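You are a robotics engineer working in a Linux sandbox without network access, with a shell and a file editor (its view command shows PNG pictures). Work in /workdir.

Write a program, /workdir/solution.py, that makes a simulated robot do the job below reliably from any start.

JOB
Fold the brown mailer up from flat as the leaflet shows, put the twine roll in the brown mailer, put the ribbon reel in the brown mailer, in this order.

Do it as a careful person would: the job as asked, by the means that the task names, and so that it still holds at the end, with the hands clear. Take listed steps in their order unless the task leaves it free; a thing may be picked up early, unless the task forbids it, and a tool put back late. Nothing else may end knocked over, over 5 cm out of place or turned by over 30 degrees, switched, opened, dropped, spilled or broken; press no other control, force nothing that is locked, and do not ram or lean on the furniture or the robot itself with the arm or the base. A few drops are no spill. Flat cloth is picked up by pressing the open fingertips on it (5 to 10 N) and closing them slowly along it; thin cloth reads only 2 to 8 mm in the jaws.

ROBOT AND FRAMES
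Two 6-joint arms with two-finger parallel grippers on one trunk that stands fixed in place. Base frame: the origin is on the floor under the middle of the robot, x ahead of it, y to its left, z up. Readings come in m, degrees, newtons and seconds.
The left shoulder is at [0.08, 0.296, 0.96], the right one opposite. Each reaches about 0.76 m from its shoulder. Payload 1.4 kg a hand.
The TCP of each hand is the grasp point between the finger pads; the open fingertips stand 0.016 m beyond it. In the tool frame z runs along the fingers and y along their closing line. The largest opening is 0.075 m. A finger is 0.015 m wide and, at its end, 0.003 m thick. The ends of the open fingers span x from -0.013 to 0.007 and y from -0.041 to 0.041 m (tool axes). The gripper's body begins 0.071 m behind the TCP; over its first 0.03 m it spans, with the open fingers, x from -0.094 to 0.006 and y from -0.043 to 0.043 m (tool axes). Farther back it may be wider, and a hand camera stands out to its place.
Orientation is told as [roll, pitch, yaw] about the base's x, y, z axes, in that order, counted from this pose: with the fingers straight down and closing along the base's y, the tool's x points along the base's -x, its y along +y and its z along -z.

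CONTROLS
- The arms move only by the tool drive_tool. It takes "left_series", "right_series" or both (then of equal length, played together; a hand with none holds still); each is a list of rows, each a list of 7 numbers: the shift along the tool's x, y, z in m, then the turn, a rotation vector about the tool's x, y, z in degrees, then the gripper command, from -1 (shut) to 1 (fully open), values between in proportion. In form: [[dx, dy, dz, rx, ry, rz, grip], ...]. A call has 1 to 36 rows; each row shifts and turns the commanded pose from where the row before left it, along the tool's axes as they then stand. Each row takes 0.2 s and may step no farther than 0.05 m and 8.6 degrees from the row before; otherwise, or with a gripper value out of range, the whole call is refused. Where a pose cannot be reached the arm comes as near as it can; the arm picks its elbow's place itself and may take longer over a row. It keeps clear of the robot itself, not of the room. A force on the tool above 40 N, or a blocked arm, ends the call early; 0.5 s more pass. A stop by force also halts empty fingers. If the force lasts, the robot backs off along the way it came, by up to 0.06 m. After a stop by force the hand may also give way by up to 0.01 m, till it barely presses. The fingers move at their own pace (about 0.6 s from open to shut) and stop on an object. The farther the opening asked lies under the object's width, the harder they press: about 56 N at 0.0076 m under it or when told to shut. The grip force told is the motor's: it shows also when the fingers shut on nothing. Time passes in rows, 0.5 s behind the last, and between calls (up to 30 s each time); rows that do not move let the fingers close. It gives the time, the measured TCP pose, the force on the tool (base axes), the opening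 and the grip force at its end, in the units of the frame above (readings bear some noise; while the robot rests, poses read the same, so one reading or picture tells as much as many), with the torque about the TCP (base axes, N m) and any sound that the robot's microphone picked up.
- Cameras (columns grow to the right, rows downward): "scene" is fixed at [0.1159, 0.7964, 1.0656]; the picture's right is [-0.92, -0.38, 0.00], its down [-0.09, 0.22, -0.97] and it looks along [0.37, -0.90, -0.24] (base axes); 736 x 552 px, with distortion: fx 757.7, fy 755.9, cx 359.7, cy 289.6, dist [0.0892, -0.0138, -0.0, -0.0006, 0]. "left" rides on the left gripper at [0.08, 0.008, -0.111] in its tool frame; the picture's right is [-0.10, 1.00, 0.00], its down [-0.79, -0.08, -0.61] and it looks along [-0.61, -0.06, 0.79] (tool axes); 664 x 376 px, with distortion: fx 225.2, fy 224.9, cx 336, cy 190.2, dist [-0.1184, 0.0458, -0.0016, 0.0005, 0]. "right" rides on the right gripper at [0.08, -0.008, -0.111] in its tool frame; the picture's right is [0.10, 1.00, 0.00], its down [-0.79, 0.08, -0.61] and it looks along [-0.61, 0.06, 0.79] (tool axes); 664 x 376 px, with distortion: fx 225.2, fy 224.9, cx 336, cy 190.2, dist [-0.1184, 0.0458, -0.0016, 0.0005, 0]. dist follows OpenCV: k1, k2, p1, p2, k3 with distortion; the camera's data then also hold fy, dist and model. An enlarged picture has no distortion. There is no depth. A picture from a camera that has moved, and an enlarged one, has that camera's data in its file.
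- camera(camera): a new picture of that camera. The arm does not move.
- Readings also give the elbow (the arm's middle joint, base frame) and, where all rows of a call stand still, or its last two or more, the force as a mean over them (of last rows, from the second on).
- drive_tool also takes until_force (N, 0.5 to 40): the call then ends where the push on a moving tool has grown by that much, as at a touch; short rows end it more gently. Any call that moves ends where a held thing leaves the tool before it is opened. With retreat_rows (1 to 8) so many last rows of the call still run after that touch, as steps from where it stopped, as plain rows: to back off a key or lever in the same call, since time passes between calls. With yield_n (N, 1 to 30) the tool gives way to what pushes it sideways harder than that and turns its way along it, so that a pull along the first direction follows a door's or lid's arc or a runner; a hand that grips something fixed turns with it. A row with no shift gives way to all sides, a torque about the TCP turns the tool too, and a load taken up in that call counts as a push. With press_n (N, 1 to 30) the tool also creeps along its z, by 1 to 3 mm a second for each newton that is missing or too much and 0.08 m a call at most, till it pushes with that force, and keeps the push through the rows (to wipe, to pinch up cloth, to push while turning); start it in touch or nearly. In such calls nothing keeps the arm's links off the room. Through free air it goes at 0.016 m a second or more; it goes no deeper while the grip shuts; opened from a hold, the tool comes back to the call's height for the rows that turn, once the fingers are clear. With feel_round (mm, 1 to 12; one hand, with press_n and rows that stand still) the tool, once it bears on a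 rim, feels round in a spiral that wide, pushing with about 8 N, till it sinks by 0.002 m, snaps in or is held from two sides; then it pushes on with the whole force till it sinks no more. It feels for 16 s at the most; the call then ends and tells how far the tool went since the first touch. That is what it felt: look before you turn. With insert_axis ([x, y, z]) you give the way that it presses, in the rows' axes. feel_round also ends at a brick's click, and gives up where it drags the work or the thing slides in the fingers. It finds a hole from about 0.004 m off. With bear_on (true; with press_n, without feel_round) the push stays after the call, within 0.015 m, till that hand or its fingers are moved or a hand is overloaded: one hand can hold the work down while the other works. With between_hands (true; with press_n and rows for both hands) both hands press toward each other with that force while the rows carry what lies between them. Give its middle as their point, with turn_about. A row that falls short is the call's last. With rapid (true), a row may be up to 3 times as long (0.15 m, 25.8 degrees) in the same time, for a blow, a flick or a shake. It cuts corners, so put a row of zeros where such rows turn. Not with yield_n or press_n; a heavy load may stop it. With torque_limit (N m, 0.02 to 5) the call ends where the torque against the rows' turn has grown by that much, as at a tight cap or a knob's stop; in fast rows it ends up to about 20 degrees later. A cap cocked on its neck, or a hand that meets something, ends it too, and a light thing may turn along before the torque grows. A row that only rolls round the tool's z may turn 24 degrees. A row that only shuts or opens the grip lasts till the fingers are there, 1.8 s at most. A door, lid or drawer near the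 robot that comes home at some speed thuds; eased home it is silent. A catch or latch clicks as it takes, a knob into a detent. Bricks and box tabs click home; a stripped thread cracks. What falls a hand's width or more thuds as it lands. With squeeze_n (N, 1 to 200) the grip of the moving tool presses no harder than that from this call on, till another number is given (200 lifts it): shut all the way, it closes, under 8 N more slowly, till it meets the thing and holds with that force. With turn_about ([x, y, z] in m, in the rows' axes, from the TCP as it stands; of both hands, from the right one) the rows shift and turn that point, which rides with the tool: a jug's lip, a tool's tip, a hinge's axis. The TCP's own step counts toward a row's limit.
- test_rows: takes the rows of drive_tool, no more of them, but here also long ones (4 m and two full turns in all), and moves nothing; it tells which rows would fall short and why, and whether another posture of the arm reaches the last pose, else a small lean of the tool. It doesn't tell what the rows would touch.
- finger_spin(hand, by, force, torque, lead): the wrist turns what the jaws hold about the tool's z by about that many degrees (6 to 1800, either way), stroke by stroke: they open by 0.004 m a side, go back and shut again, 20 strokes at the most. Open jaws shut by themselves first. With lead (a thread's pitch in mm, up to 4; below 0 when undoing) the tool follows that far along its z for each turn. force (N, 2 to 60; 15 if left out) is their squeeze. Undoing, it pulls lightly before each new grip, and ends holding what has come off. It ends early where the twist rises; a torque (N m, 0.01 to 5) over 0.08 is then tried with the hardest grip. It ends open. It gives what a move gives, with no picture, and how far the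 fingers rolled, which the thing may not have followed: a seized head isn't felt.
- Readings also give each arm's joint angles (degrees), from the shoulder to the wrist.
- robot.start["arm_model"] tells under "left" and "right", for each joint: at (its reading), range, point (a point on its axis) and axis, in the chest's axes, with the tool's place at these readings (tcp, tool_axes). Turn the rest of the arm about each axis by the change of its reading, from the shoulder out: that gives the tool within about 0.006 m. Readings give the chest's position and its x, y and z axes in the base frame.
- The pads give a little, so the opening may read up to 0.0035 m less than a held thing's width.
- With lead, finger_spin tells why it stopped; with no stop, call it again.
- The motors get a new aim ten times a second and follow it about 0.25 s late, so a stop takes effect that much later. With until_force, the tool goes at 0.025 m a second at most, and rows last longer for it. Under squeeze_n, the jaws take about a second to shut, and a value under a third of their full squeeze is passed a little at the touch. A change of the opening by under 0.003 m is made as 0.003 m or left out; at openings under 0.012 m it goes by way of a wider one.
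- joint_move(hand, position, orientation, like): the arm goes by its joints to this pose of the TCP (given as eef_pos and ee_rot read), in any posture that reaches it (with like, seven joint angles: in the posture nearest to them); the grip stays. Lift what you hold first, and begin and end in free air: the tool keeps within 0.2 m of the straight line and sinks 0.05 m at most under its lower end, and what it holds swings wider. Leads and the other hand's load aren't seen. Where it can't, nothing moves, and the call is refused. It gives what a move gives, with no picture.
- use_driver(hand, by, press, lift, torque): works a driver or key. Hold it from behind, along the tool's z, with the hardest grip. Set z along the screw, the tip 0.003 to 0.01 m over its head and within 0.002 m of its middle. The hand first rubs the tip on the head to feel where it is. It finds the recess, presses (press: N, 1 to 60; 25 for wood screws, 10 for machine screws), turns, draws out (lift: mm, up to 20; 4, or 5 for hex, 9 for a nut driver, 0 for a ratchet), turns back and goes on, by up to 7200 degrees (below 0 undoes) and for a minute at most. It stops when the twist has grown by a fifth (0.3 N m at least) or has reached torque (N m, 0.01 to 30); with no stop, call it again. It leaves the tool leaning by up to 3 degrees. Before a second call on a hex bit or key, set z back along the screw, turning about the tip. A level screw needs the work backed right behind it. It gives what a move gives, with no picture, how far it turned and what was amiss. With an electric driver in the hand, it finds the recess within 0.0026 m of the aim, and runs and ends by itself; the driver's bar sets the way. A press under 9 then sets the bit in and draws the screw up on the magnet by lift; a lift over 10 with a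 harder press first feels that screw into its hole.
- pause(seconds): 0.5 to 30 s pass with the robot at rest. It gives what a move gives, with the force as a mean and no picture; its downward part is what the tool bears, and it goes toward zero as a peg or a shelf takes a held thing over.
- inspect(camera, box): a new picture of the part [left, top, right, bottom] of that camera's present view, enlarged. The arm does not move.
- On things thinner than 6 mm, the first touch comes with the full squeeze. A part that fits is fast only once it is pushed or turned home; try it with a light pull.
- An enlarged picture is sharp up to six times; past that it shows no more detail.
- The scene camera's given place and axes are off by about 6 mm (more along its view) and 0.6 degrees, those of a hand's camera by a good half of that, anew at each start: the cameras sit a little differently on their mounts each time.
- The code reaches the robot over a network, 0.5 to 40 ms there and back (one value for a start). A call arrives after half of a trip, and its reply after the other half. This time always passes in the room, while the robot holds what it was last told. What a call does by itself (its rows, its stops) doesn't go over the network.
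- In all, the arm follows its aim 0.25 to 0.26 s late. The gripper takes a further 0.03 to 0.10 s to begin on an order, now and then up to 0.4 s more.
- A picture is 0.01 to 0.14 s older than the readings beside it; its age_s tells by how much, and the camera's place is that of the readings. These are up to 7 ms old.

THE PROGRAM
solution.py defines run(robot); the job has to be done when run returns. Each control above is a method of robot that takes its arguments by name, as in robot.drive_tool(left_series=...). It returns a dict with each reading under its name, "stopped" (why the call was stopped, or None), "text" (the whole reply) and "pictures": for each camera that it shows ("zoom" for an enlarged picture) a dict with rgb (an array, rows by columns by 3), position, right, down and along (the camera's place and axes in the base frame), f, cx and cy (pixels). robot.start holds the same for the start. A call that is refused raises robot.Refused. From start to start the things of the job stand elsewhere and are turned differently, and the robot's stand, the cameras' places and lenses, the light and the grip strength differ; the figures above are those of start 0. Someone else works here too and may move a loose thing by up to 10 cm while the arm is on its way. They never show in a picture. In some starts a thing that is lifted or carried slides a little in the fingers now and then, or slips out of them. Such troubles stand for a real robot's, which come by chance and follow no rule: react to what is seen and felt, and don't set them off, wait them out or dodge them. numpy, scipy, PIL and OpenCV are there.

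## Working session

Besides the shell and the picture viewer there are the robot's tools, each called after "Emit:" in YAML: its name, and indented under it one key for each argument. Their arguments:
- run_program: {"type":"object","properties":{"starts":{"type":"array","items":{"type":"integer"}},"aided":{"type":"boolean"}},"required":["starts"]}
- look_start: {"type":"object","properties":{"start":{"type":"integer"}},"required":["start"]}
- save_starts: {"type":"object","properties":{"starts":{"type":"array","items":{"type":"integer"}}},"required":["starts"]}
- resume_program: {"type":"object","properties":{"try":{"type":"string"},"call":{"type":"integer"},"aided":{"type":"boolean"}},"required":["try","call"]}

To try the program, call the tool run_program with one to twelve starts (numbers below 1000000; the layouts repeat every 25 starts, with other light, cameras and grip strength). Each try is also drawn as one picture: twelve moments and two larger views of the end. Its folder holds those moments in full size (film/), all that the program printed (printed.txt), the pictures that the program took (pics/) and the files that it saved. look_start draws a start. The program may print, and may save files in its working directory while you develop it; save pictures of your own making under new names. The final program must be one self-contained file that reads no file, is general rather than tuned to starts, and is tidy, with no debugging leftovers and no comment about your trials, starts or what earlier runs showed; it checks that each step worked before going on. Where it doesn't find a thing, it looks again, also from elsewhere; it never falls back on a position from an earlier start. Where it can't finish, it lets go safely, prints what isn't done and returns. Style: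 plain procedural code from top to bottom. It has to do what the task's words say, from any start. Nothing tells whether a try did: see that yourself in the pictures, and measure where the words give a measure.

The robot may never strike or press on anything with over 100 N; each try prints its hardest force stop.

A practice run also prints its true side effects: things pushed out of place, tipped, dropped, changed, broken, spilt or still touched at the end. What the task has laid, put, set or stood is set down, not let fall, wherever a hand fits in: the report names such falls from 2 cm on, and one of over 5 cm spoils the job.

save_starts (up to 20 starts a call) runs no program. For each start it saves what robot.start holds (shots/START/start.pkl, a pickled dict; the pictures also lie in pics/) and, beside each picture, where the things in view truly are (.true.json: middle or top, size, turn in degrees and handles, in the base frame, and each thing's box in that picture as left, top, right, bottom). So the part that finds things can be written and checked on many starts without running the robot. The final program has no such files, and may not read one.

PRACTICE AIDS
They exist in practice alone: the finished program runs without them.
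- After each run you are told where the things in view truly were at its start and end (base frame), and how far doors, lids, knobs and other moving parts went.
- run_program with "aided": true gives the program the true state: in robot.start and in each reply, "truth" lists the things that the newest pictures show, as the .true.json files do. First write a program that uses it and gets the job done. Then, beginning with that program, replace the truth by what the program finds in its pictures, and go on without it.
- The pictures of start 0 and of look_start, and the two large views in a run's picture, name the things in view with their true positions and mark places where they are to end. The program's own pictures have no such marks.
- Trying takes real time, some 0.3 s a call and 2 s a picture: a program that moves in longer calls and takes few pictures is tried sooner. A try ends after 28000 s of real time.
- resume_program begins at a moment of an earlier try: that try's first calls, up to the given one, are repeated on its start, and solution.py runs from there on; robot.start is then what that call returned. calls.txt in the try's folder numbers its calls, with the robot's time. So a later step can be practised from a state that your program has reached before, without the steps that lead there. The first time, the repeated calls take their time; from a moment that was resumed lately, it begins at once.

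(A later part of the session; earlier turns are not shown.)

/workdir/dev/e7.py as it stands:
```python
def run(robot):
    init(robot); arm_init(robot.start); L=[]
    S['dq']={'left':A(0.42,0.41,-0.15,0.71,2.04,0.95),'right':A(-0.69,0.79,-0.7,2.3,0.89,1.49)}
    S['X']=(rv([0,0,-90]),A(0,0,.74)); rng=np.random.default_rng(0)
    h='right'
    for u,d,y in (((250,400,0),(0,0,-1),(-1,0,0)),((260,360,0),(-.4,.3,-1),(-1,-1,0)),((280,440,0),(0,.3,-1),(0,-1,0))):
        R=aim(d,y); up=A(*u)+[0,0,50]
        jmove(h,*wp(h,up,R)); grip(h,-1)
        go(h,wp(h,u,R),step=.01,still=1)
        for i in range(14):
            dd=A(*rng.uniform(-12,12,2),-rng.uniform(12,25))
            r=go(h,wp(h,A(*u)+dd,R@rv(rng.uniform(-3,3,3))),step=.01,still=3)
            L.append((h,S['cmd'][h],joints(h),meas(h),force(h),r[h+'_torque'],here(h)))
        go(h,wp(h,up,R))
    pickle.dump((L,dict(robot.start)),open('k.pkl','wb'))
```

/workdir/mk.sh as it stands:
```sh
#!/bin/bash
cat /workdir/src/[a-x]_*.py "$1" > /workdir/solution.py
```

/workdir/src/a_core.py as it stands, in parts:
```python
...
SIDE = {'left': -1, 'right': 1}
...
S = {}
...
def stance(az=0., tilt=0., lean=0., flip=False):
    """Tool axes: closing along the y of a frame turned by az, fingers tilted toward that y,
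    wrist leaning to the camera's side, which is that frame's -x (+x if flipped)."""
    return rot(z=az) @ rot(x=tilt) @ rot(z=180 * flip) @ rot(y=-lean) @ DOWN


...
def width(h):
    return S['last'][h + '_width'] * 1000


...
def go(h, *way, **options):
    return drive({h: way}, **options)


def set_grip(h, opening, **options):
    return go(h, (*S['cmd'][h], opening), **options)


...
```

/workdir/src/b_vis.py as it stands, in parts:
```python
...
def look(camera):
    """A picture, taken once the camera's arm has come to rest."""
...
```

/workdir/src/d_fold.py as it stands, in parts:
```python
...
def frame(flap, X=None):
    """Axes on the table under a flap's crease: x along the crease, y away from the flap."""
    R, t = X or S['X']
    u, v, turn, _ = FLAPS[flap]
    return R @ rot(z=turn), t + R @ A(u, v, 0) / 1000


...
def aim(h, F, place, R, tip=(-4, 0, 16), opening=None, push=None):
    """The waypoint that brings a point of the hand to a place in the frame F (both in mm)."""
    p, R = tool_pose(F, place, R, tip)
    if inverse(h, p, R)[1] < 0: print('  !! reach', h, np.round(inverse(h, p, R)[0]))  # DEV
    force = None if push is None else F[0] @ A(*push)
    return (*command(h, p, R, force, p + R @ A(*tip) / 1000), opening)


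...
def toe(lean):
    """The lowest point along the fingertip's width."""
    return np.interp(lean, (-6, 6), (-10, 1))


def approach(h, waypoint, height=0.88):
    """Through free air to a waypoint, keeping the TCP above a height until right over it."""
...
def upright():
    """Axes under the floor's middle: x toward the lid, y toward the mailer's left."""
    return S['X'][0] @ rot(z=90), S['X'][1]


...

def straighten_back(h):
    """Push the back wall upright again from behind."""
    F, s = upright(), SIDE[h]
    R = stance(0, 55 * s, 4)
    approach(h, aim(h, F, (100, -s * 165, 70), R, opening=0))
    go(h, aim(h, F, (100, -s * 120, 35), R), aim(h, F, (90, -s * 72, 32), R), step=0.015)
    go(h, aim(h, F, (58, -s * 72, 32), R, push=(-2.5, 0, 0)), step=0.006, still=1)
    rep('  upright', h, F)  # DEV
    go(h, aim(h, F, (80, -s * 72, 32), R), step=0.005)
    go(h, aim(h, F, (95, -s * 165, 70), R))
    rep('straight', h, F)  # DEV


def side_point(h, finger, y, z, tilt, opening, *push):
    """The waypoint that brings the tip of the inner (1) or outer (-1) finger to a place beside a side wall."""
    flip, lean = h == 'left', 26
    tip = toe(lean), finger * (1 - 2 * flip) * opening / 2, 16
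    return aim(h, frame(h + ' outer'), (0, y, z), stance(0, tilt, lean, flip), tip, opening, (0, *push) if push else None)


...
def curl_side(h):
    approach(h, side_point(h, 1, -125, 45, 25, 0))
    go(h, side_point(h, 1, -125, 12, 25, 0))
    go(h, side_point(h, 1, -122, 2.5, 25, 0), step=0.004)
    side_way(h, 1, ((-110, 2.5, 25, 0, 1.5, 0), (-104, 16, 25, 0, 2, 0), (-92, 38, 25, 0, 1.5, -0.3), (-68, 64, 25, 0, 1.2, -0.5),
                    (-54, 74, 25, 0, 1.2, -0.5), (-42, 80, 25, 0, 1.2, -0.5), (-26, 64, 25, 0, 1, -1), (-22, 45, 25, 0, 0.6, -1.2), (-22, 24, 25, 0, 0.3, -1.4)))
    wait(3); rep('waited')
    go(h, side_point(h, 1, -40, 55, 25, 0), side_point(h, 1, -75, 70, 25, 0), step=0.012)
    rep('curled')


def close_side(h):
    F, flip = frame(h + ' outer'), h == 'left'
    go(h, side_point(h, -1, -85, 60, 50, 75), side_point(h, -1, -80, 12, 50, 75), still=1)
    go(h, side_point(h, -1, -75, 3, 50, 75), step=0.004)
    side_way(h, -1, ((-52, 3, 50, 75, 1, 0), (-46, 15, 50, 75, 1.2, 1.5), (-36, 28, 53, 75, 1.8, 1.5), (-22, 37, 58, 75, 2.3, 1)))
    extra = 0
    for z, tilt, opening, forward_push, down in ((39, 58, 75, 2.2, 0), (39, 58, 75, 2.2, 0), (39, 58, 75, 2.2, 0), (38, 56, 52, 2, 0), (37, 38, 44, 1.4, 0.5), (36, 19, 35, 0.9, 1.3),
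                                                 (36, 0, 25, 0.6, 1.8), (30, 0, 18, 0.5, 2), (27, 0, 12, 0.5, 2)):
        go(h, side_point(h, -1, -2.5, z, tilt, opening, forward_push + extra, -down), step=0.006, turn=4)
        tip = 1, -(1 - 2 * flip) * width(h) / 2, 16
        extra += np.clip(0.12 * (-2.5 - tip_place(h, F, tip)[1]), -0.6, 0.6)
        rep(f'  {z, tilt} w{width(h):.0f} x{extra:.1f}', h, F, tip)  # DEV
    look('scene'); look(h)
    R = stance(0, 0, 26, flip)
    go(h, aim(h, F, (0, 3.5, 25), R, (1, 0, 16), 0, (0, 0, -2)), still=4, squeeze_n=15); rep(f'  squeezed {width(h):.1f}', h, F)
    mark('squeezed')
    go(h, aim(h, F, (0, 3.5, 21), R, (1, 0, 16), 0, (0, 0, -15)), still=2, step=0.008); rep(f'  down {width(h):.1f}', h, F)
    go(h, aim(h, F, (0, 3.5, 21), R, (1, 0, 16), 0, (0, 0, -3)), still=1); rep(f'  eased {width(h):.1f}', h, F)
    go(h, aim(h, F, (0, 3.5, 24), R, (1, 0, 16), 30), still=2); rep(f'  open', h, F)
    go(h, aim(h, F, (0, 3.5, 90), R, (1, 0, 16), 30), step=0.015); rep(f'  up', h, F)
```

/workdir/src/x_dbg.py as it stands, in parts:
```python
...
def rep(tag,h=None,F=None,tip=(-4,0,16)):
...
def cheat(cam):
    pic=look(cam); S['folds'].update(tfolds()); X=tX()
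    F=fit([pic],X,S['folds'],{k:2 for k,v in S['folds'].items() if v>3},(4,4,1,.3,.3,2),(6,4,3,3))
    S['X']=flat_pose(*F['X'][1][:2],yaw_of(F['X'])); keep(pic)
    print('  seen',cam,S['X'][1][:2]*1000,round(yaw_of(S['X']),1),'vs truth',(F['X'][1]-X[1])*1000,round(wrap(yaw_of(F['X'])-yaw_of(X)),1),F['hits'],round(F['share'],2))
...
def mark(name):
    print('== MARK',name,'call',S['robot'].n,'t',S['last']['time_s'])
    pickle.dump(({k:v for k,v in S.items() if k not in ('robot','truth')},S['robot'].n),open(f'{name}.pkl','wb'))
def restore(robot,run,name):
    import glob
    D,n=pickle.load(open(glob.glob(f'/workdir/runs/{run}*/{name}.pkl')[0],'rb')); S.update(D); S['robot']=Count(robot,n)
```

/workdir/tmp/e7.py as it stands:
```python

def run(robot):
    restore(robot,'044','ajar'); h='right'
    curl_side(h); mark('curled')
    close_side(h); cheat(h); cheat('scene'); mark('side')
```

```bash
cd /workdir
python3 - <<'E'
s=open('src/d_fold.py').read()
i=s.index('def straighten_back(h):'); j=s.index('def side_point(')
s=s[:i]+'''def straighten(h, end):
    """Push the back (1) or front (-1) wall past upright from outside, and ease off."""
    F, s = upright(), SIDE[h]
    R = stance(0, 55 * s, 4 if end > 0 else 8)
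    approach(h, aim(h, F, (end * 90, -s * 165, 70), R, opening=0), 0.83)
    go(h, aim(h, F, (end * 85, -s * 72, 34), R), step=0.02)
    go(h, aim(h, F, (end * 55, -s * 72, 34), R, push=(-end * 2.5, 0, 0)), step=0.008, still=1)
    rep('  upright', h, F)  # DEV
    go(h, aim(h, F, (end * 75, -s * 72, 34), R), step=0.005)
    go(h, aim(h, F, (end * 90, -s * 165, 70), R))
    rep('straight', h, F)  # DEV


'''+s[j:]
s=s.replace("(-22, 45, 25, 0, 0.6, -1.2), (-22, 24, 25, 0, 0.3, -1.4)))","(-22, 40, 25, 0, 0.6, -1.2)))")
s=s.replace("def close_side(h):",'''def crack_top(h):
    """Start the crease of the narrow top: one finger pins the outer wall, the other lifts the standing inner wall."""
    F, flip, lean = frame(h + ' outer'), h == 'left', 22

    def point(z, tilt, opening, press=0., y=-38):
        tip = toe(lean), (1 - 2 * flip) * (opening / 2 + 1.5), 16
        return aim(h, F, (-10 * SIDE[h], y, z), stance(0, tilt, lean, flip), tip, opening, (0, 0, -press))

    def show(tag):
        rep(f'  {tag} {width(h):.1f}', h, F, (toe(lean), (1 - 2 * flip) * width(h) / 2, 16))

    go(h, point(85, 3.5, 50), point(15, 3.5, 50), still=1)
    go(h, point(3, 3.5, 50, 3), step=0.006)
    go(h, point(3, 3.5, 50, 22), step=0.012, still=1); show('press')
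    go(h, point(3, 5, 30, 22), step=0.003); show('near')
    set_grip(h, 0, squeeze_n=15, still=1); show('squeeze')
    w = width(h)
    for t, less in ((8, 1), (17, 3), (25, 6)):
        go(h, point(3, -t, w - 2 - less, 22), step=0.05, turn=5); show(f'tilt {t}')
    go(h, point(3, -25, w - 8, 6)[:2] + (45,), still=1)
    go(h, point(20, -5, 50), point(85, 0, 50))
    rep('top cracked')


def close_side(h):''')
i=s.index("    look('scene'); look(h)")
s=s[:i]+'''    R = stance(0, 0, 26, flip)
    go(h, aim(h, F, (0, 3.5, 25), R, (1, 0, 16), 0, (0, 0, -2)), still=4, squeeze_n=15); rep(f'  squeezed {width(h):.1f}', h, F)
    look('scene'); look(h)
    mark('squeezed')
    go(h, aim(h, F, (0, 3.5, 21), R, (1, 0, 16), 0, (0, 0, -15)), still=2, step=0.008); rep(f'  down {width(h):.1f}', h, F)
    go(h, aim(h, F, (0, 3.5, 21), R, (1, 0, 16), 0, (0, 0, -15)), still=2, squeeze_n=40); rep(f'  harder {width(h):.1f}', h, F)
    go(h, aim(h, F, (0, 3.5, 21), R, (1, 0, 16), 0, (0, 0, -28)), still=2, step=0.008); rep(f'  down {width(h):.1f}', h, F)
    go(h, aim(h, F, (0, 3.5, 21), R, (1, 0, 16), 0, (0, 0, -3)), still=1); rep(f'  eased {width(h):.1f}', h, F)
    go(h, aim(h, F, (0, 3.5, 24), R, (1, 0, 16), 30), still=2); rep(f'  open', h, F)
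    go(h, aim(h, F, (0, 3.5, 90), R, (1, 0, 16), 30), step=0.015); rep(f'  up', h, F)
'''
open('src/d_fold.py','w').write(s)
open('tmp/e7.py','w').write('''
def run(robot):
    restore(robot,'044','ajar'); h='right'
    straighten(h,1); straighten(h,-1); mark('straight')
    curl_side(h); mark('curled'); crack_top(h); mark('top')
    close_side(h); cheat(h); cheat('scene'); mark('side')
''')
E
./mk.sh tmp/e7.py
```

```text
(no output)
```

Emit:
resume_program:
  try: "044_start9"
  call: 314
  aided: true

```text
start 9: the program ran to its end; ended at 631 s after 66 calls; force stops 0; side effects: box is still touched; picture: runs/047_start9/film.png
truly, at the start (base frame, m): brown mailer middle [0.409, 0.026, 0.741], turned -8.0 degrees; twine roll middle [0.496, 0.342, 0.759], turned -33.0 degrees; brown mailer inside top [0.409, 0.03, 0.743], turned -8.0 degrees; ribbon reel middle [0.649, -0.199, 0.75], turned -120.0 degrees; brown mailer left back ear middle [0.313, 0.117, 0.741], turned to 0.0 degrees (shut 90.0, open 0.0); brown mailer left lid wing middle [0.335, 0.193, 0.741], turned to 0.0 degrees (shut 90.0, open 0.0); brown mailer left outer wall middle [0.295, 0.042, 0.741], turned to -0.0 degrees (shut 90.0, open 0.0); brown mailer left wall top middle [0.265, 0.047, 0.741], turned to -0.0 degrees (shut 90.0, open 0.0); brown mailer left inner wall middle [0.237, 0.051, 0.741], turned to -0.0 degrees (shut 90.0, open 0.0); brown mailer back wall middle [0.42, 0.104, 0.741], turned to -0.0 degrees (shut 90.0, open 0.0); brown mailer lid middle [0.43, 0.179, 0.741], turned to -0.0 degrees (shut 90.0, open 0.0); brown mailer left front ear middle [0.292, -0.034, 0.741], turned to -0.0 degrees (shut 90.0, open 0.0); brown mailer tuck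 flap middle [0.441, 0.251, 0.741], turned to -0.0 degrees (shut 90.0, open 0.0); brown mailer front wall middle [0.398, -0.051, 0.741], turned to 0.0 degrees (shut 90.0, open 0.0); brown mailer right lid wing middle [0.526, 0.167, 0.741], turned to 0.0 degrees (shut 90.0, open 0.0); brown mailer right back ear middle [0.526, 0.087, 0.741], turned to 0.0 degrees (shut 90.0, open 0.0)
truly, at the end (base frame, m): brown mailer middle [0.43, 0.005, 0.741], turned -88.0 degrees; twine roll middle [0.345, 0.403, 0.759], turned -33.0 degrees; brown mailer inside top [0.434, 0.005, 0.743], turned -88.0 degrees; ribbon reel middle [0.649, -0.199, 0.75], turned -120.0 degrees; brown mailer right inner wall middle [0.433, -0.094, 0.801], turned to 74.0 degrees (shut 90.0, open 0.0); brown mailer left outer wall middle [0.426, 0.12, 0.742], turned to 0.2 degrees (shut 90.0, open 0.0); brown mailer left front ear middle [0.37, 0.11, 0.766], turned to -1.0 degrees (shut 90.0, open 0.0); brown mailer right wall top middle [0.434, -0.117, 0.787], turned to 27.6 degrees (shut 90.0, open 0.0); brown mailer right front ear middle [0.399, -0.084, 0.77], turned to 82.7 degrees (shut 90.0, open 0.0); brown mailer left back ear middle [0.483, 0.114, 0.766], turned to -0.5 degrees (shut 90.0, open 0.0); brown mailer front wall middle [0.374, 0.003, 0.767], turned to 80.4 degrees (shut 90.0, open 0.0); brown mailer right outer wall middle [0.433, -0.1, 0.763], turned to 52.1 degrees (shut 90.0, open 0.0); brown mailer left wall top middle [0.425, 0.149, 0.742], turned to -0.1 degrees (shut 90.0, open 0.0); brown mailer right back ear middle [0.468, -0.084, 0.771], turned to 77.2 degrees (shut 90.0, open 0.0); brown mailer right lid wing middle [0.509, -0.089, 0.842], turned to 0.3 degrees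 (shut 90.0, open 0.0); brown mailer back wall middle [0.487, 0.007, 0.768], turned to 77.6 degrees (shut 90.0, open 0.0)
truly, parts that move: brown mailer left back ear turns from 90 (shut) to 0 (open) degrees: 0 at the start, -0.5 to 0 on the way, -0.5 at the end; brown mailer left lid wing turns from 90 (shut) to 0 (open) degrees: 0 at the start, 0 to 0.5 on the way, 0.5 at the end; brown mailer left outer wall turns from 90 (shut) to 0 (open) degrees: -0 at the start, -0 to 0.2 on the way, 0.2 at the end; brown mailer left wall top turns from 90 (shut) to 0 (open) degrees: -0 at the start, -0.1 to -0 on the way, -0.1 at the end; brown mailer left inner wall turns from 90 (shut) to 0 (open) degrees: -0 at the start, -0 to -0 on the way, -0 at the end; brown mailer back wall turns from 90 (shut) to 0 (open) degrees: -0 at the start, -0 to 92.8 on the way, 77.6 at the end; brown mailer lid turns from 90 (shut) to 0 (open) degrees: -0 at the start, -3.3 to -0 on the way, -2.6 at the end; brown mailer left front ear turns from 90 (shut) to 0 (open) degrees: -0 at the start, -1.1 to -0 on the way, -1 at the end
  upright | B93 | M[-5,0,-1] y-2 t0  r:[59,-74,32] f[5,-2,0]
straight | B78 |   r:[90,-166,70] f[-3,2,-1]
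  upright | F93 | M[-5,1,-1] y-1 t0  r:[-61,-74,36] f[-6,-4,3]
straight | F82 lid-3 |   r:[-92,-164,68] f[-4,3,1]
== MARK straight call 327 t 555.2
  (-110, 2.5) w0 |  |   r:[-1,-110,4] f[-4,-2,3]
  (-104, 16) w0 | rt2 ri22 |   r:[0,-108,13] f[-1,-1,-5]
  (-92, 38) w0 | ro4 rt8 ri33 |   r:[0,-96,36] f[0,-2,-2]
  (-68, 64) w0 | ro15 rt14 ri44 |   r:[1,-72,61] f[3,-3,-3]
  (-54, 74) w0 | ro23 ri49 |   r:[2,-59,70] f[2,-3,-1]
  (-42, 80) w0 | ro30 ri53 |   r:[2,-47,77] f[2,-2,-1]
  (-26, 64) w0 | ro26 ri85 |   r:[2,-29,66] f[1,-2,4]
  (-22, 40) w0 | ro12 rt11 ri118 |   r:[1,-25,43] f[-2,-2,3]
waited |  |  
curled | rt1 ri67 |  
== MARK curled call 342 t 577.4
  press 49.8 | ro-0 |   r:[-19,-43,-2] f[0,1,19]
  near 35.4 |  |   r:[-20,-44,-2] f[3,2,20]
  squeeze 12.7 | rt5 ri83 |   r:[-20,-47,-2] f[0,0,20]
  tilt 8 11.1 | rt11 ri90 |   r:[-18,-43,-1] f[1,-2,20]
  tilt 17 10.4 | ri101 |   r:[-17,-42,0] f[-2,-3,21]
  tilt 25 4.9 | rt8 ri110 |   r:[-16,-47,0] f[-1,-5,20]
top cracked | ro5 rt1 ri67 |  
== MARK top call 352 t 596.0
  (-52, 3) w75 | ro9 |   r:[-2,-52,4] f[0,-2,3]
  (-46, 15) w75 | ro21 |   r:[-1,-46,15] f[0,-1,-4]
  (-36, 28) w75 | ro34 |   r:[0,-38,27] f[3,-3,-3]
  (-22, 37) w75 | B77 rbe79 ro58 |   r:[1,-23,39] f[0,-3,0]
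  (39, 58) w75 x0.1 | B75 rfe88 rbe88 ro85 |   r:[1,-3,41] f[2,-3,0]
  (39, 58) w75 x0.1 |  |   r:[1,-3,41] f[0,-3,1]
  (39, 58) w75 x0.2 |  |   r:[1,-3,41] f[0,-3,1]
  (38, 56) w57 x0.0 | ro88 |   r:[-2,-1,38] f[-3,-1,-2]
  (37, 38) w42 x-0.4 | rfe90 rbe90 ro90 rt4 ri87 |   r:[-2,1,36] f[1,0,0]
  (36, 19) w33 x-0.7 | rt7 ri110 |   r:[-2,0,37] f[0,-1,3]
  (36, 0) w25 x-1.1 | rt9 ri130 |   r:[-1,1,39] f[3,2,1]
  (30, 0) w21 x-1.3 | rt14 |   r:[0,-1,38] f[0,2,6]
  (27, 0) w20 x-1.5 | rt19 ri128 |   r:[0,-1,37] f[-1,1,8]
  squeezed 18.8 | rt23 ri126 |   r:[5,9,39] f[-3,0,7]
== MARK squeezed call 371 t 618.5
  down 16.2 | rt25 |   r:[2,9,33] f[-2,0,20]
  harder 12.6 | rt43 ri124 |   r:[1,8,31] f[-3,0,16]
  down 8.8 | B77 rt54 ri123 | M[-5,2,-1] y-1 t0  r:[-6,6,20] f[0,1,27]
  eased 8.8 |  |   r:[5,5,32] f[-2,-1,7]
  open | ro89 rt38 ri110 |   r:[7,9,34] f[0,-1,2]
  up | rfe83 rbe77 ro52 rt28 ri74 |   r:[2,3,88] f[0,0,-1]
  seen right [421.48  -4.79] -90.0 vs truth [-0.18 -2.91 -0.63] -0.2 192 0.98
  seen scene [421.72  -1.88] -89.7 vs truth [ 0.07 -0.    0.03] 0.1 236 1.01
== MARK side call 380 t 630.5
```

```bash
cd /workdir; cat runs/047_start9/printed.txt | grep -v "^left_\|^right_\|^chest\|^time_s\|^right j"
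```

```text
  upright | B93 | M[-5,0,-1] y-2 t0  r:[59,-74,32] f[5,-2,0]
straight | B78 |   r:[90,-166,70] f[-3,2,-1]
  upright | F93 | M[-5,1,-1] y-1 t0  r:[-61,-74,36] f[-6,-4,3]
straight | F82 lid-3 |   r:[-92,-164,68] f[-4,3,1]
== MARK straight call 327 t 555.2
  (-110, 2.5) w0 |  |   r:[-1,-110,4] f[-4,-2,3]
  (-104, 16) w0 | rt2 ri22 |   r:[0,-108,13] f[-1,-1,-5]
  (-92, 38) w0 | ro4 rt8 ri33 |   r:[0,-96,36] f[0,-2,-2]
  (-68, 64) w0 | ro15 rt14 ri44 |   r:[1,-72,61] f[3,-3,-3]
  (-54, 74) w0 | ro23 ri49 |   r:[2,-59,70] f[2,-3,-1]
  (-42, 80) w0 | ro30 ri53 |   r:[2,-47,77] f[2,-2,-1]
  (-26, 64) w0 | ro26 ri85 |   r:[2,-29,66] f[1,-2,4]
  (-22, 40) w0 | ro12 rt11 ri118 |   r:[1,-25,43] f[-2,-2,3]
waited |  |  
curled | rt1 ri67 |  
== MARK curled call 342 t 577.4
  press 49.8 | ro-0 |   r:[-19,-43,-2] f[0,1,19]
  near 35.4 |  |   r:[-20,-44,-2] f[3,2,20]
  squeeze 12.7 | rt5 ri83 |   r:[-20,-47,-2] f[0,0,20]
  tilt 8 11.1 | rt11 ri90 |   r:[-18,-43,-1] f[1,-2,20]
  tilt 17 10.4 | ri101 |   r:[-17,-42,0] f[-2,-3,21]
  tilt 25 4.9 | rt8 ri110 |   r:[-16,-47,0] f[-1,-5,20]
top cracked | ro5 rt1 ri67 |  
== MARK top call 352 t 596.0
  (-52, 3) w75 | ro9 |   r:[-2,-52,4] f[0,-2,3]
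  (-46, 15) w75 | ro21 |   r:[-1,-46,15] f[0,-1,-4]
  (-36, 28) w75 | ro34 |   r:[0,-38,27] f[3,-3,-3]
  (-22, 37) w75 | B77 rbe79 ro58 |   r:[1,-23,39] f[0,-3,0]
  (39, 58) w75 x0.1 | B75 rfe88 rbe88 ro85 |   r:[1,-3,41] f[2,-3,0]
  (39, 58) w75 x0.1 |  |   r:[1,-3,41] f[0,-3,1]
  (39, 58) w75 x0.2 |  |   r:[1,-3,41] f[0,-3,1]
  (38, 56) w57 x0.0 | ro88 |   r:[-2,-1,38] f[-3,-1,-2]
  (37, 38) w42 x-0.4 | rfe90 rbe90 ro90 rt4 ri87 |   r:[-2,1,36] f[1,0,0]
  (36, 19) w33 x-0.7 | rt7 ri110 |   r:[-2,0,37] f[0,-1,3]
  (36, 0) w25 x-1.1 | rt9 ri130 |   r:[-1,1,39] f[3,2,1]
  (30, 0) w21 x-1.3 | rt14 |   r:[0,-1,38] f[0,2,6]
  (27, 0) w20 x-1.5 | rt19 ri128 |   r:[0,-1,37] f[-1,1,8]
  squeezed 18.8 | rt23 ri126 |   r:[5,9,39] f[-3,0,7]
== MARK squeezed call 371 t 618.5
  down 16.2 | rt25 |   r:[2,9,33] f[-2,0,20]
  harder 12.6 | rt43 ri124 |   r:[1,8,31] f[-3,0,16]
  down 8.8 | B77 rt54 ri123 | M[-5,2,-1] y-1 t0  r:[-6,6,20] f[0,1,27]
  eased 8.8 |  |   r:[5,5,32] f[-2,-1,7]
  open | ro89 rt38 ri110 |   r:[7,9,34] f[0,-1,2]
  up | rfe83 rbe77 ro52 rt28 ri74 |   r:[2,3,88] f[0,0,-1]
  seen right [421.48  -4.79] -90.0 vs truth [-0.18 -2.91 -0.63] -0.2 192 0.98
  seen scene [421.72  -1.88] -89.7 vs truth [ 0.07 -0.    0.03] 0.1 236 1.01
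== MARK side call 380 t 630.5
```

```bash
cd /workdir
python3 - <<'E'
s=open('src/d_fold.py').read()
i=s.index('def crack_top(h):'); j=s.index('def close_side(h):')
s=s[:i]+s[j:]
i=s.index("    go(h, aim(h, F, (0, 3.5, 25), R, (1, 0, 16), 0, (0, 0, -2))")
s=s[:i]+'''
    def down(force, z=30, **options):
        go(h, aim(h, F, (0, 3.5, z), R, (1, 0, 16), 0, (0, 0, -force)), still=2, step=0.012, **options)
        rep(f'  down {force} {options} {width(h):.1f} g{S["last"][h+"_grip_force"]}', h, F)  # DEV

    down(8, squeeze_n=200); down(15); mark('squeezed')
    down(15, squeeze_n=20); down(25); down(32); down(32, 20, squeeze_n=14); down(32, 10); down(32, 5, squeeze_n=9)
    look('scene'); look(h)
    down(3, 15)
    go(h, aim(h, F, (0, 3.5, 18), R, (1, 0, 16), 30), still=2); rep(f'  open', h, F)
    go(h, aim(h, F, (0, 3.5, 90), R, (1, 0, 16), 30), step=0.015); rep(f'  up', h, F)
'''
s=s.replace("(36, 0, 25, 0.6, 1.8), (30, 0, 18, 0.5, 2), (27, 0, 12, 0.5, 2)):","(36, 0, 25, 0.6, 1.8), (30, 0, 20, 0.5, 2)):")
s=s.replace("((39, 58, 75, 2.2, 0), (39, 58, 75, 2.2, 0), (39, 58, 75, 2.2, 0), (38","((39, 58, 75, 2.2, 0), (38")
open('src/d_fold.py','w').write(s)
E
sed -i "s/ crack_top(h); mark('top')//" tmp/e7.py; ./mk.sh tmp/e7.py
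```

```text
(no output)
```

Emit:
resume_program:
  try: "044_start9"
  call: 314
  aided: true

```text
start 9: the program ran to its end; ended at 620 s after 59 calls; force stops 1, the hardest at 40 N; side effects: box is still touched; picture: runs/048_start9/film.png
truly, at the start (base frame, m): brown mailer middle [0.409, 0.026, 0.741], turned -8.0 degrees; twine roll middle [0.496, 0.342, 0.759], turned -33.0 degrees; brown mailer inside top [0.409, 0.03, 0.743], turned -8.0 degrees; ribbon reel middle [0.649, -0.199, 0.75], turned -120.0 degrees; brown mailer left back ear middle [0.313, 0.117, 0.741], turned to 0.0 degrees (shut 90.0, open 0.0); brown mailer left lid wing middle [0.335, 0.193, 0.741], turned to 0.0 degrees (shut 90.0, open 0.0); brown mailer left outer wall middle [0.295, 0.042, 0.741], turned to -0.0 degrees (shut 90.0, open 0.0); brown mailer left wall top middle [0.265, 0.047, 0.741], turned to -0.0 degrees (shut 90.0, open 0.0); brown mailer left inner wall middle [0.237, 0.051, 0.741], turned to -0.0 degrees (shut 90.0, open 0.0); brown mailer back wall middle [0.42, 0.104, 0.741], turned to -0.0 degrees (shut 90.0, open 0.0); brown mailer lid middle [0.43, 0.179, 0.741], turned to -0.0 degrees (shut 90.0, open 0.0); brown mailer left front ear middle [0.292, -0.034, 0.741], turned to -0.0 degrees (shut 90.0, open 0.0); brown mailer tuck flap middle [0.441, 0.251, 0.741], turned to -0.0 degrees (shut 90.0, open 0.0); brown mailer front wall middle [0.398, -0.051, 0.741], turned to 0.0 degrees (shut 90.0, open 0.0); brown mailer right lid wing middle [0.526, 0.167, 0.741], turned to 0.0 degrees (shut 90.0, open 0.0); brown mailer right back ear middle [0.526, 0.087, 0.741], turned to 0.0 degrees (shut 90.0, open 0.0)
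truly, at the end (base frame, m): brown mailer middle [0.43, 0.007, 0.741], turned -88.0 degrees; twine roll middle [0.345, 0.403, 0.759], turned -33.0 degrees; brown mailer inside top [0.434, 0.007, 0.743], turned -88.0 degrees; ribbon reel middle [0.649, -0.199, 0.75], turned -120.0 degrees; brown mailer right inner wall middle [0.432, -0.09, 0.799], turned to 73.7 degrees (shut 90.0, open 0.0); brown mailer left outer wall middle [0.426, 0.122, 0.742], turned to 0.2 degrees (shut 90.0, open 0.0); brown mailer right wall top middle [0.433, -0.114, 0.787], turned to 33.5 degrees (shut 90.0, open 0.0); brown mailer right front ear middle [0.398, -0.082, 0.77], turned to 82.7 degrees (shut 90.0, open 0.0); brown mailer left front ear middle [0.371, 0.113, 0.766], turned to -1.0 degrees (shut 90.0, open 0.0); brown mailer right outer wall middle [0.433, -0.098, 0.763], turned to 52.1 degrees (shut 90.0, open 0.0); brown mailer front wall middle [0.374, 0.005, 0.767], turned to 80.5 degrees (shut 90.0, open 0.0); brown mailer left back ear middle [0.483, 0.116, 0.766], turned to -0.5 degrees (shut 90.0, open 0.0); brown mailer right back ear middle [0.467, -0.082, 0.771], turned to 77.4 degrees (shut 90.0, open 0.0); brown mailer left wall top middle [0.426, 0.152, 0.742], turned to -0.1 degrees (shut 90.0, open 0.0); brown mailer back wall middle [0.487, 0.009, 0.768], turned to 78.1 degrees (shut 90.0, open 0.0); brown mailer right lid wing middle [0.507, -0.087, 0.842], turned to 0.6 degrees (shut 90.0, open 0.0)
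truly, parts that move: brown mailer left back ear turns from 90 (shut) to 0 (open) degrees: 0 at the start, -0.5 to 0 on the way, -0.5 at the end; brown mailer left lid wing turns from 90 (shut) to 0 (open) degrees: 0 at the start, 0 to 0.5 on the way, 0.5 at the end; brown mailer left outer wall turns from 90 (shut) to 0 (open) degrees: -0 at the start, -0 to 0.2 on the way, 0.2 at the end; brown mailer left wall top turns from 90 (shut) to 0 (open) degrees: -0 at the start, -0.1 to -0 on the way, -0.1 at the end; brown mailer left inner wall turns from 90 (shut) to 0 (open) degrees: -0 at the start, -0.1 to -0 on the way, -0.1 at the end; brown mailer back wall turns from 90 (shut) to 0 (open) degrees: -0 at the start, -0 to 92.8 on the way, 78.1 at the end; brown mailer lid turns from 90 (shut) to 0 (open) degrees: -0 at the start, -3.4 to -0 on the way, -3 at the end; brown mailer left front ear turns from 90 (shut) to 0 (open) degrees: -0 at the start, -1.1 to -0 on the way, -1 at the end
w75 | ro35 |   r:[0,-37,27] f[-4,-1,0]
  (-22, 37) w75 | rbe79 ro58 |   r:[1,-23,39] f[2,-2,0]
  (39, 58) w75 x0.1 | B75 rfe88 rbe88 ro84 |   r:[0,-3,41] f[-1,-4,4]
  (38, 56) w58 x0.1 | ro86 |   r:[-2,-2,37] f[-4,-1,4]
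  (37, 38) w43 x-0.2 | rfe90 rbe90 ro90 rt3 ri85 |   r:[-3,0,37] f[1,0,-1]
  (36, 19) w34 x-0.5 | ro88 rt7 ri111 |   r:[-2,0,37] f[-1,-1,2]
  (36, 0) w24 x-0.9 | ro90 rt9 ri130 |   r:[-1,1,39] f[-4,-3,4]
  (30, 0) w21 x-1.2 | rt14 |   r:[0,0,38] f[0,0,7]
  down 8 {'squeeze_n': 200} 13.6 g39.8 | rt34 ri125 |   r:[4,7,39] f[-1,1,13]
  down 15 {} 12.5 g34.0 | rt38 |   r:[2,8,37] f[0,2,18]
== MARK squeezed call 356 t 598.9
  down 15 {'squeeze_n': 20} 12.7 g22.9 | ri124 |   r:[2,8,37] f[-1,1,17]
  down 25 {} 11.8 g17.6 | B77 rt43 |   r:[-4,7,32] f[-1,0,26]
  down 32 {} 11.3 g14.5 | rt52 |   r:[-8,7,13] f[4,4,20]
CUT stopped in row 3 (right hand): the force on the tool passed its limit  []
time_s: 604.4
left_eef_pos: [0.4214, 0.0664, 0.7633]
left_ee_rot: [7.5, -33.7, -89.1]
left_ft_force: [0.5, -0.3, -0.3]
left_mean force: [-1.03, 0.97, 21.91]
left_torque: [-0.12, -0.12, -0.03]
left_width: 0.0
left_grip_force: 35.9
left_joint angles: [27.9, 36.3, 0.0, 113.2, 5.8, 65.2, -53.4]
left_elbow: [0.216, 0.218, 1.173]
right_eef_pos: [0.4239, -0.06, 0.7763]
right_ee_rot: [3.5, -30.4, 5.3]
right_ft_force: [0.0, 0.0, 1.5]
right_mean force: [3.4, 2.38, 24.37]
right_torque: [-0.04, -0.16, -0.02]
right_width: 0.0099
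right_grip_force: 14.4
right_joint angles: [35.3, 34.6, 0.0, 111.8, 5.1, 101.5, 26.1]
right_elbow: [0.1992, -0.2018, 1.1769]
right joints allow a turn about the tool's z of: [90.0, -150.0]
chest position: [-0.0001, 0.0001, 0.9601]
chest axes: [[1.0, 0.0, 0.0], [0.0, 1.0, 0.0], [0.0, 0.0, 1.0]]
stops so far: 1, the hardest at 40 N
stopped in row 3 (right hand): the force on the tool passed its limit at 40 N (the readings are from after the stop); the commanded pose is now the measured one
  down 32 {'squeeze_n': 14} 9.9 g14.3 | B78 rt56 ri122 | M[-7,2,-1] y-1 t0  r:[-1,10,11] f[0,-1,1]
  down 32 {} 9.2 g10.5 | rt59 ri120 |   r:[-14,9,-6] f[1,2,24]
  down 32 {'squeeze_n': 9} 9.2 g10.2 | B80 |   r:[-15,9,-7] f[0,2,26]
  down 3 {} 9.2 g11.1 |  |   r:[-3,7,6] f[-2,-1,0]
  open | rt53 ri118 |   r:[-6,3,8] f[0,1,-2]
  up | rfe83 rbe77 ro52 rt34 ri74 |   r:[-10,3,77] f[1,0,-4]
  seen right [422.24  -3.2 ] -90.3 vs truth [ 0.52 -3.32 -0.72] -0.5 207 1.03
  seen scene [421.76   0.29] -89.9 vs truth [0.04 0.17 0.07] -0.2 247 1.01
== MARK side call 373 t 619.7
```

```bash
cd /workdir && wc -l src/*.py && ls tmp | head -100
```

```text
  209 src/a_core.py
  313 src/b_vis.py
  107 src/c_cal.py
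  323 src/d_fold.py
   85 src/x_dbg.py
 1037 total
009_start10.pkl
009_start22.pkl
L.py
cd.py
col.py
col2.py
e1.py
e2.py
e3.py
e4.py
e5.py
e6.py
e7.py
e_cal.py
e_cal2.py
e_cal3.py
geo.py
lay.py
lay2.py
m1.png
m2.png
mont.py
rect.png
rect.py
sum.py
t1.py
t2.py
t3.py
t4.py
t5.py
t6.py
u1.py
u2.py
u3.py
u4.py
u5.py
v1.py
v2.py
zm.py
```

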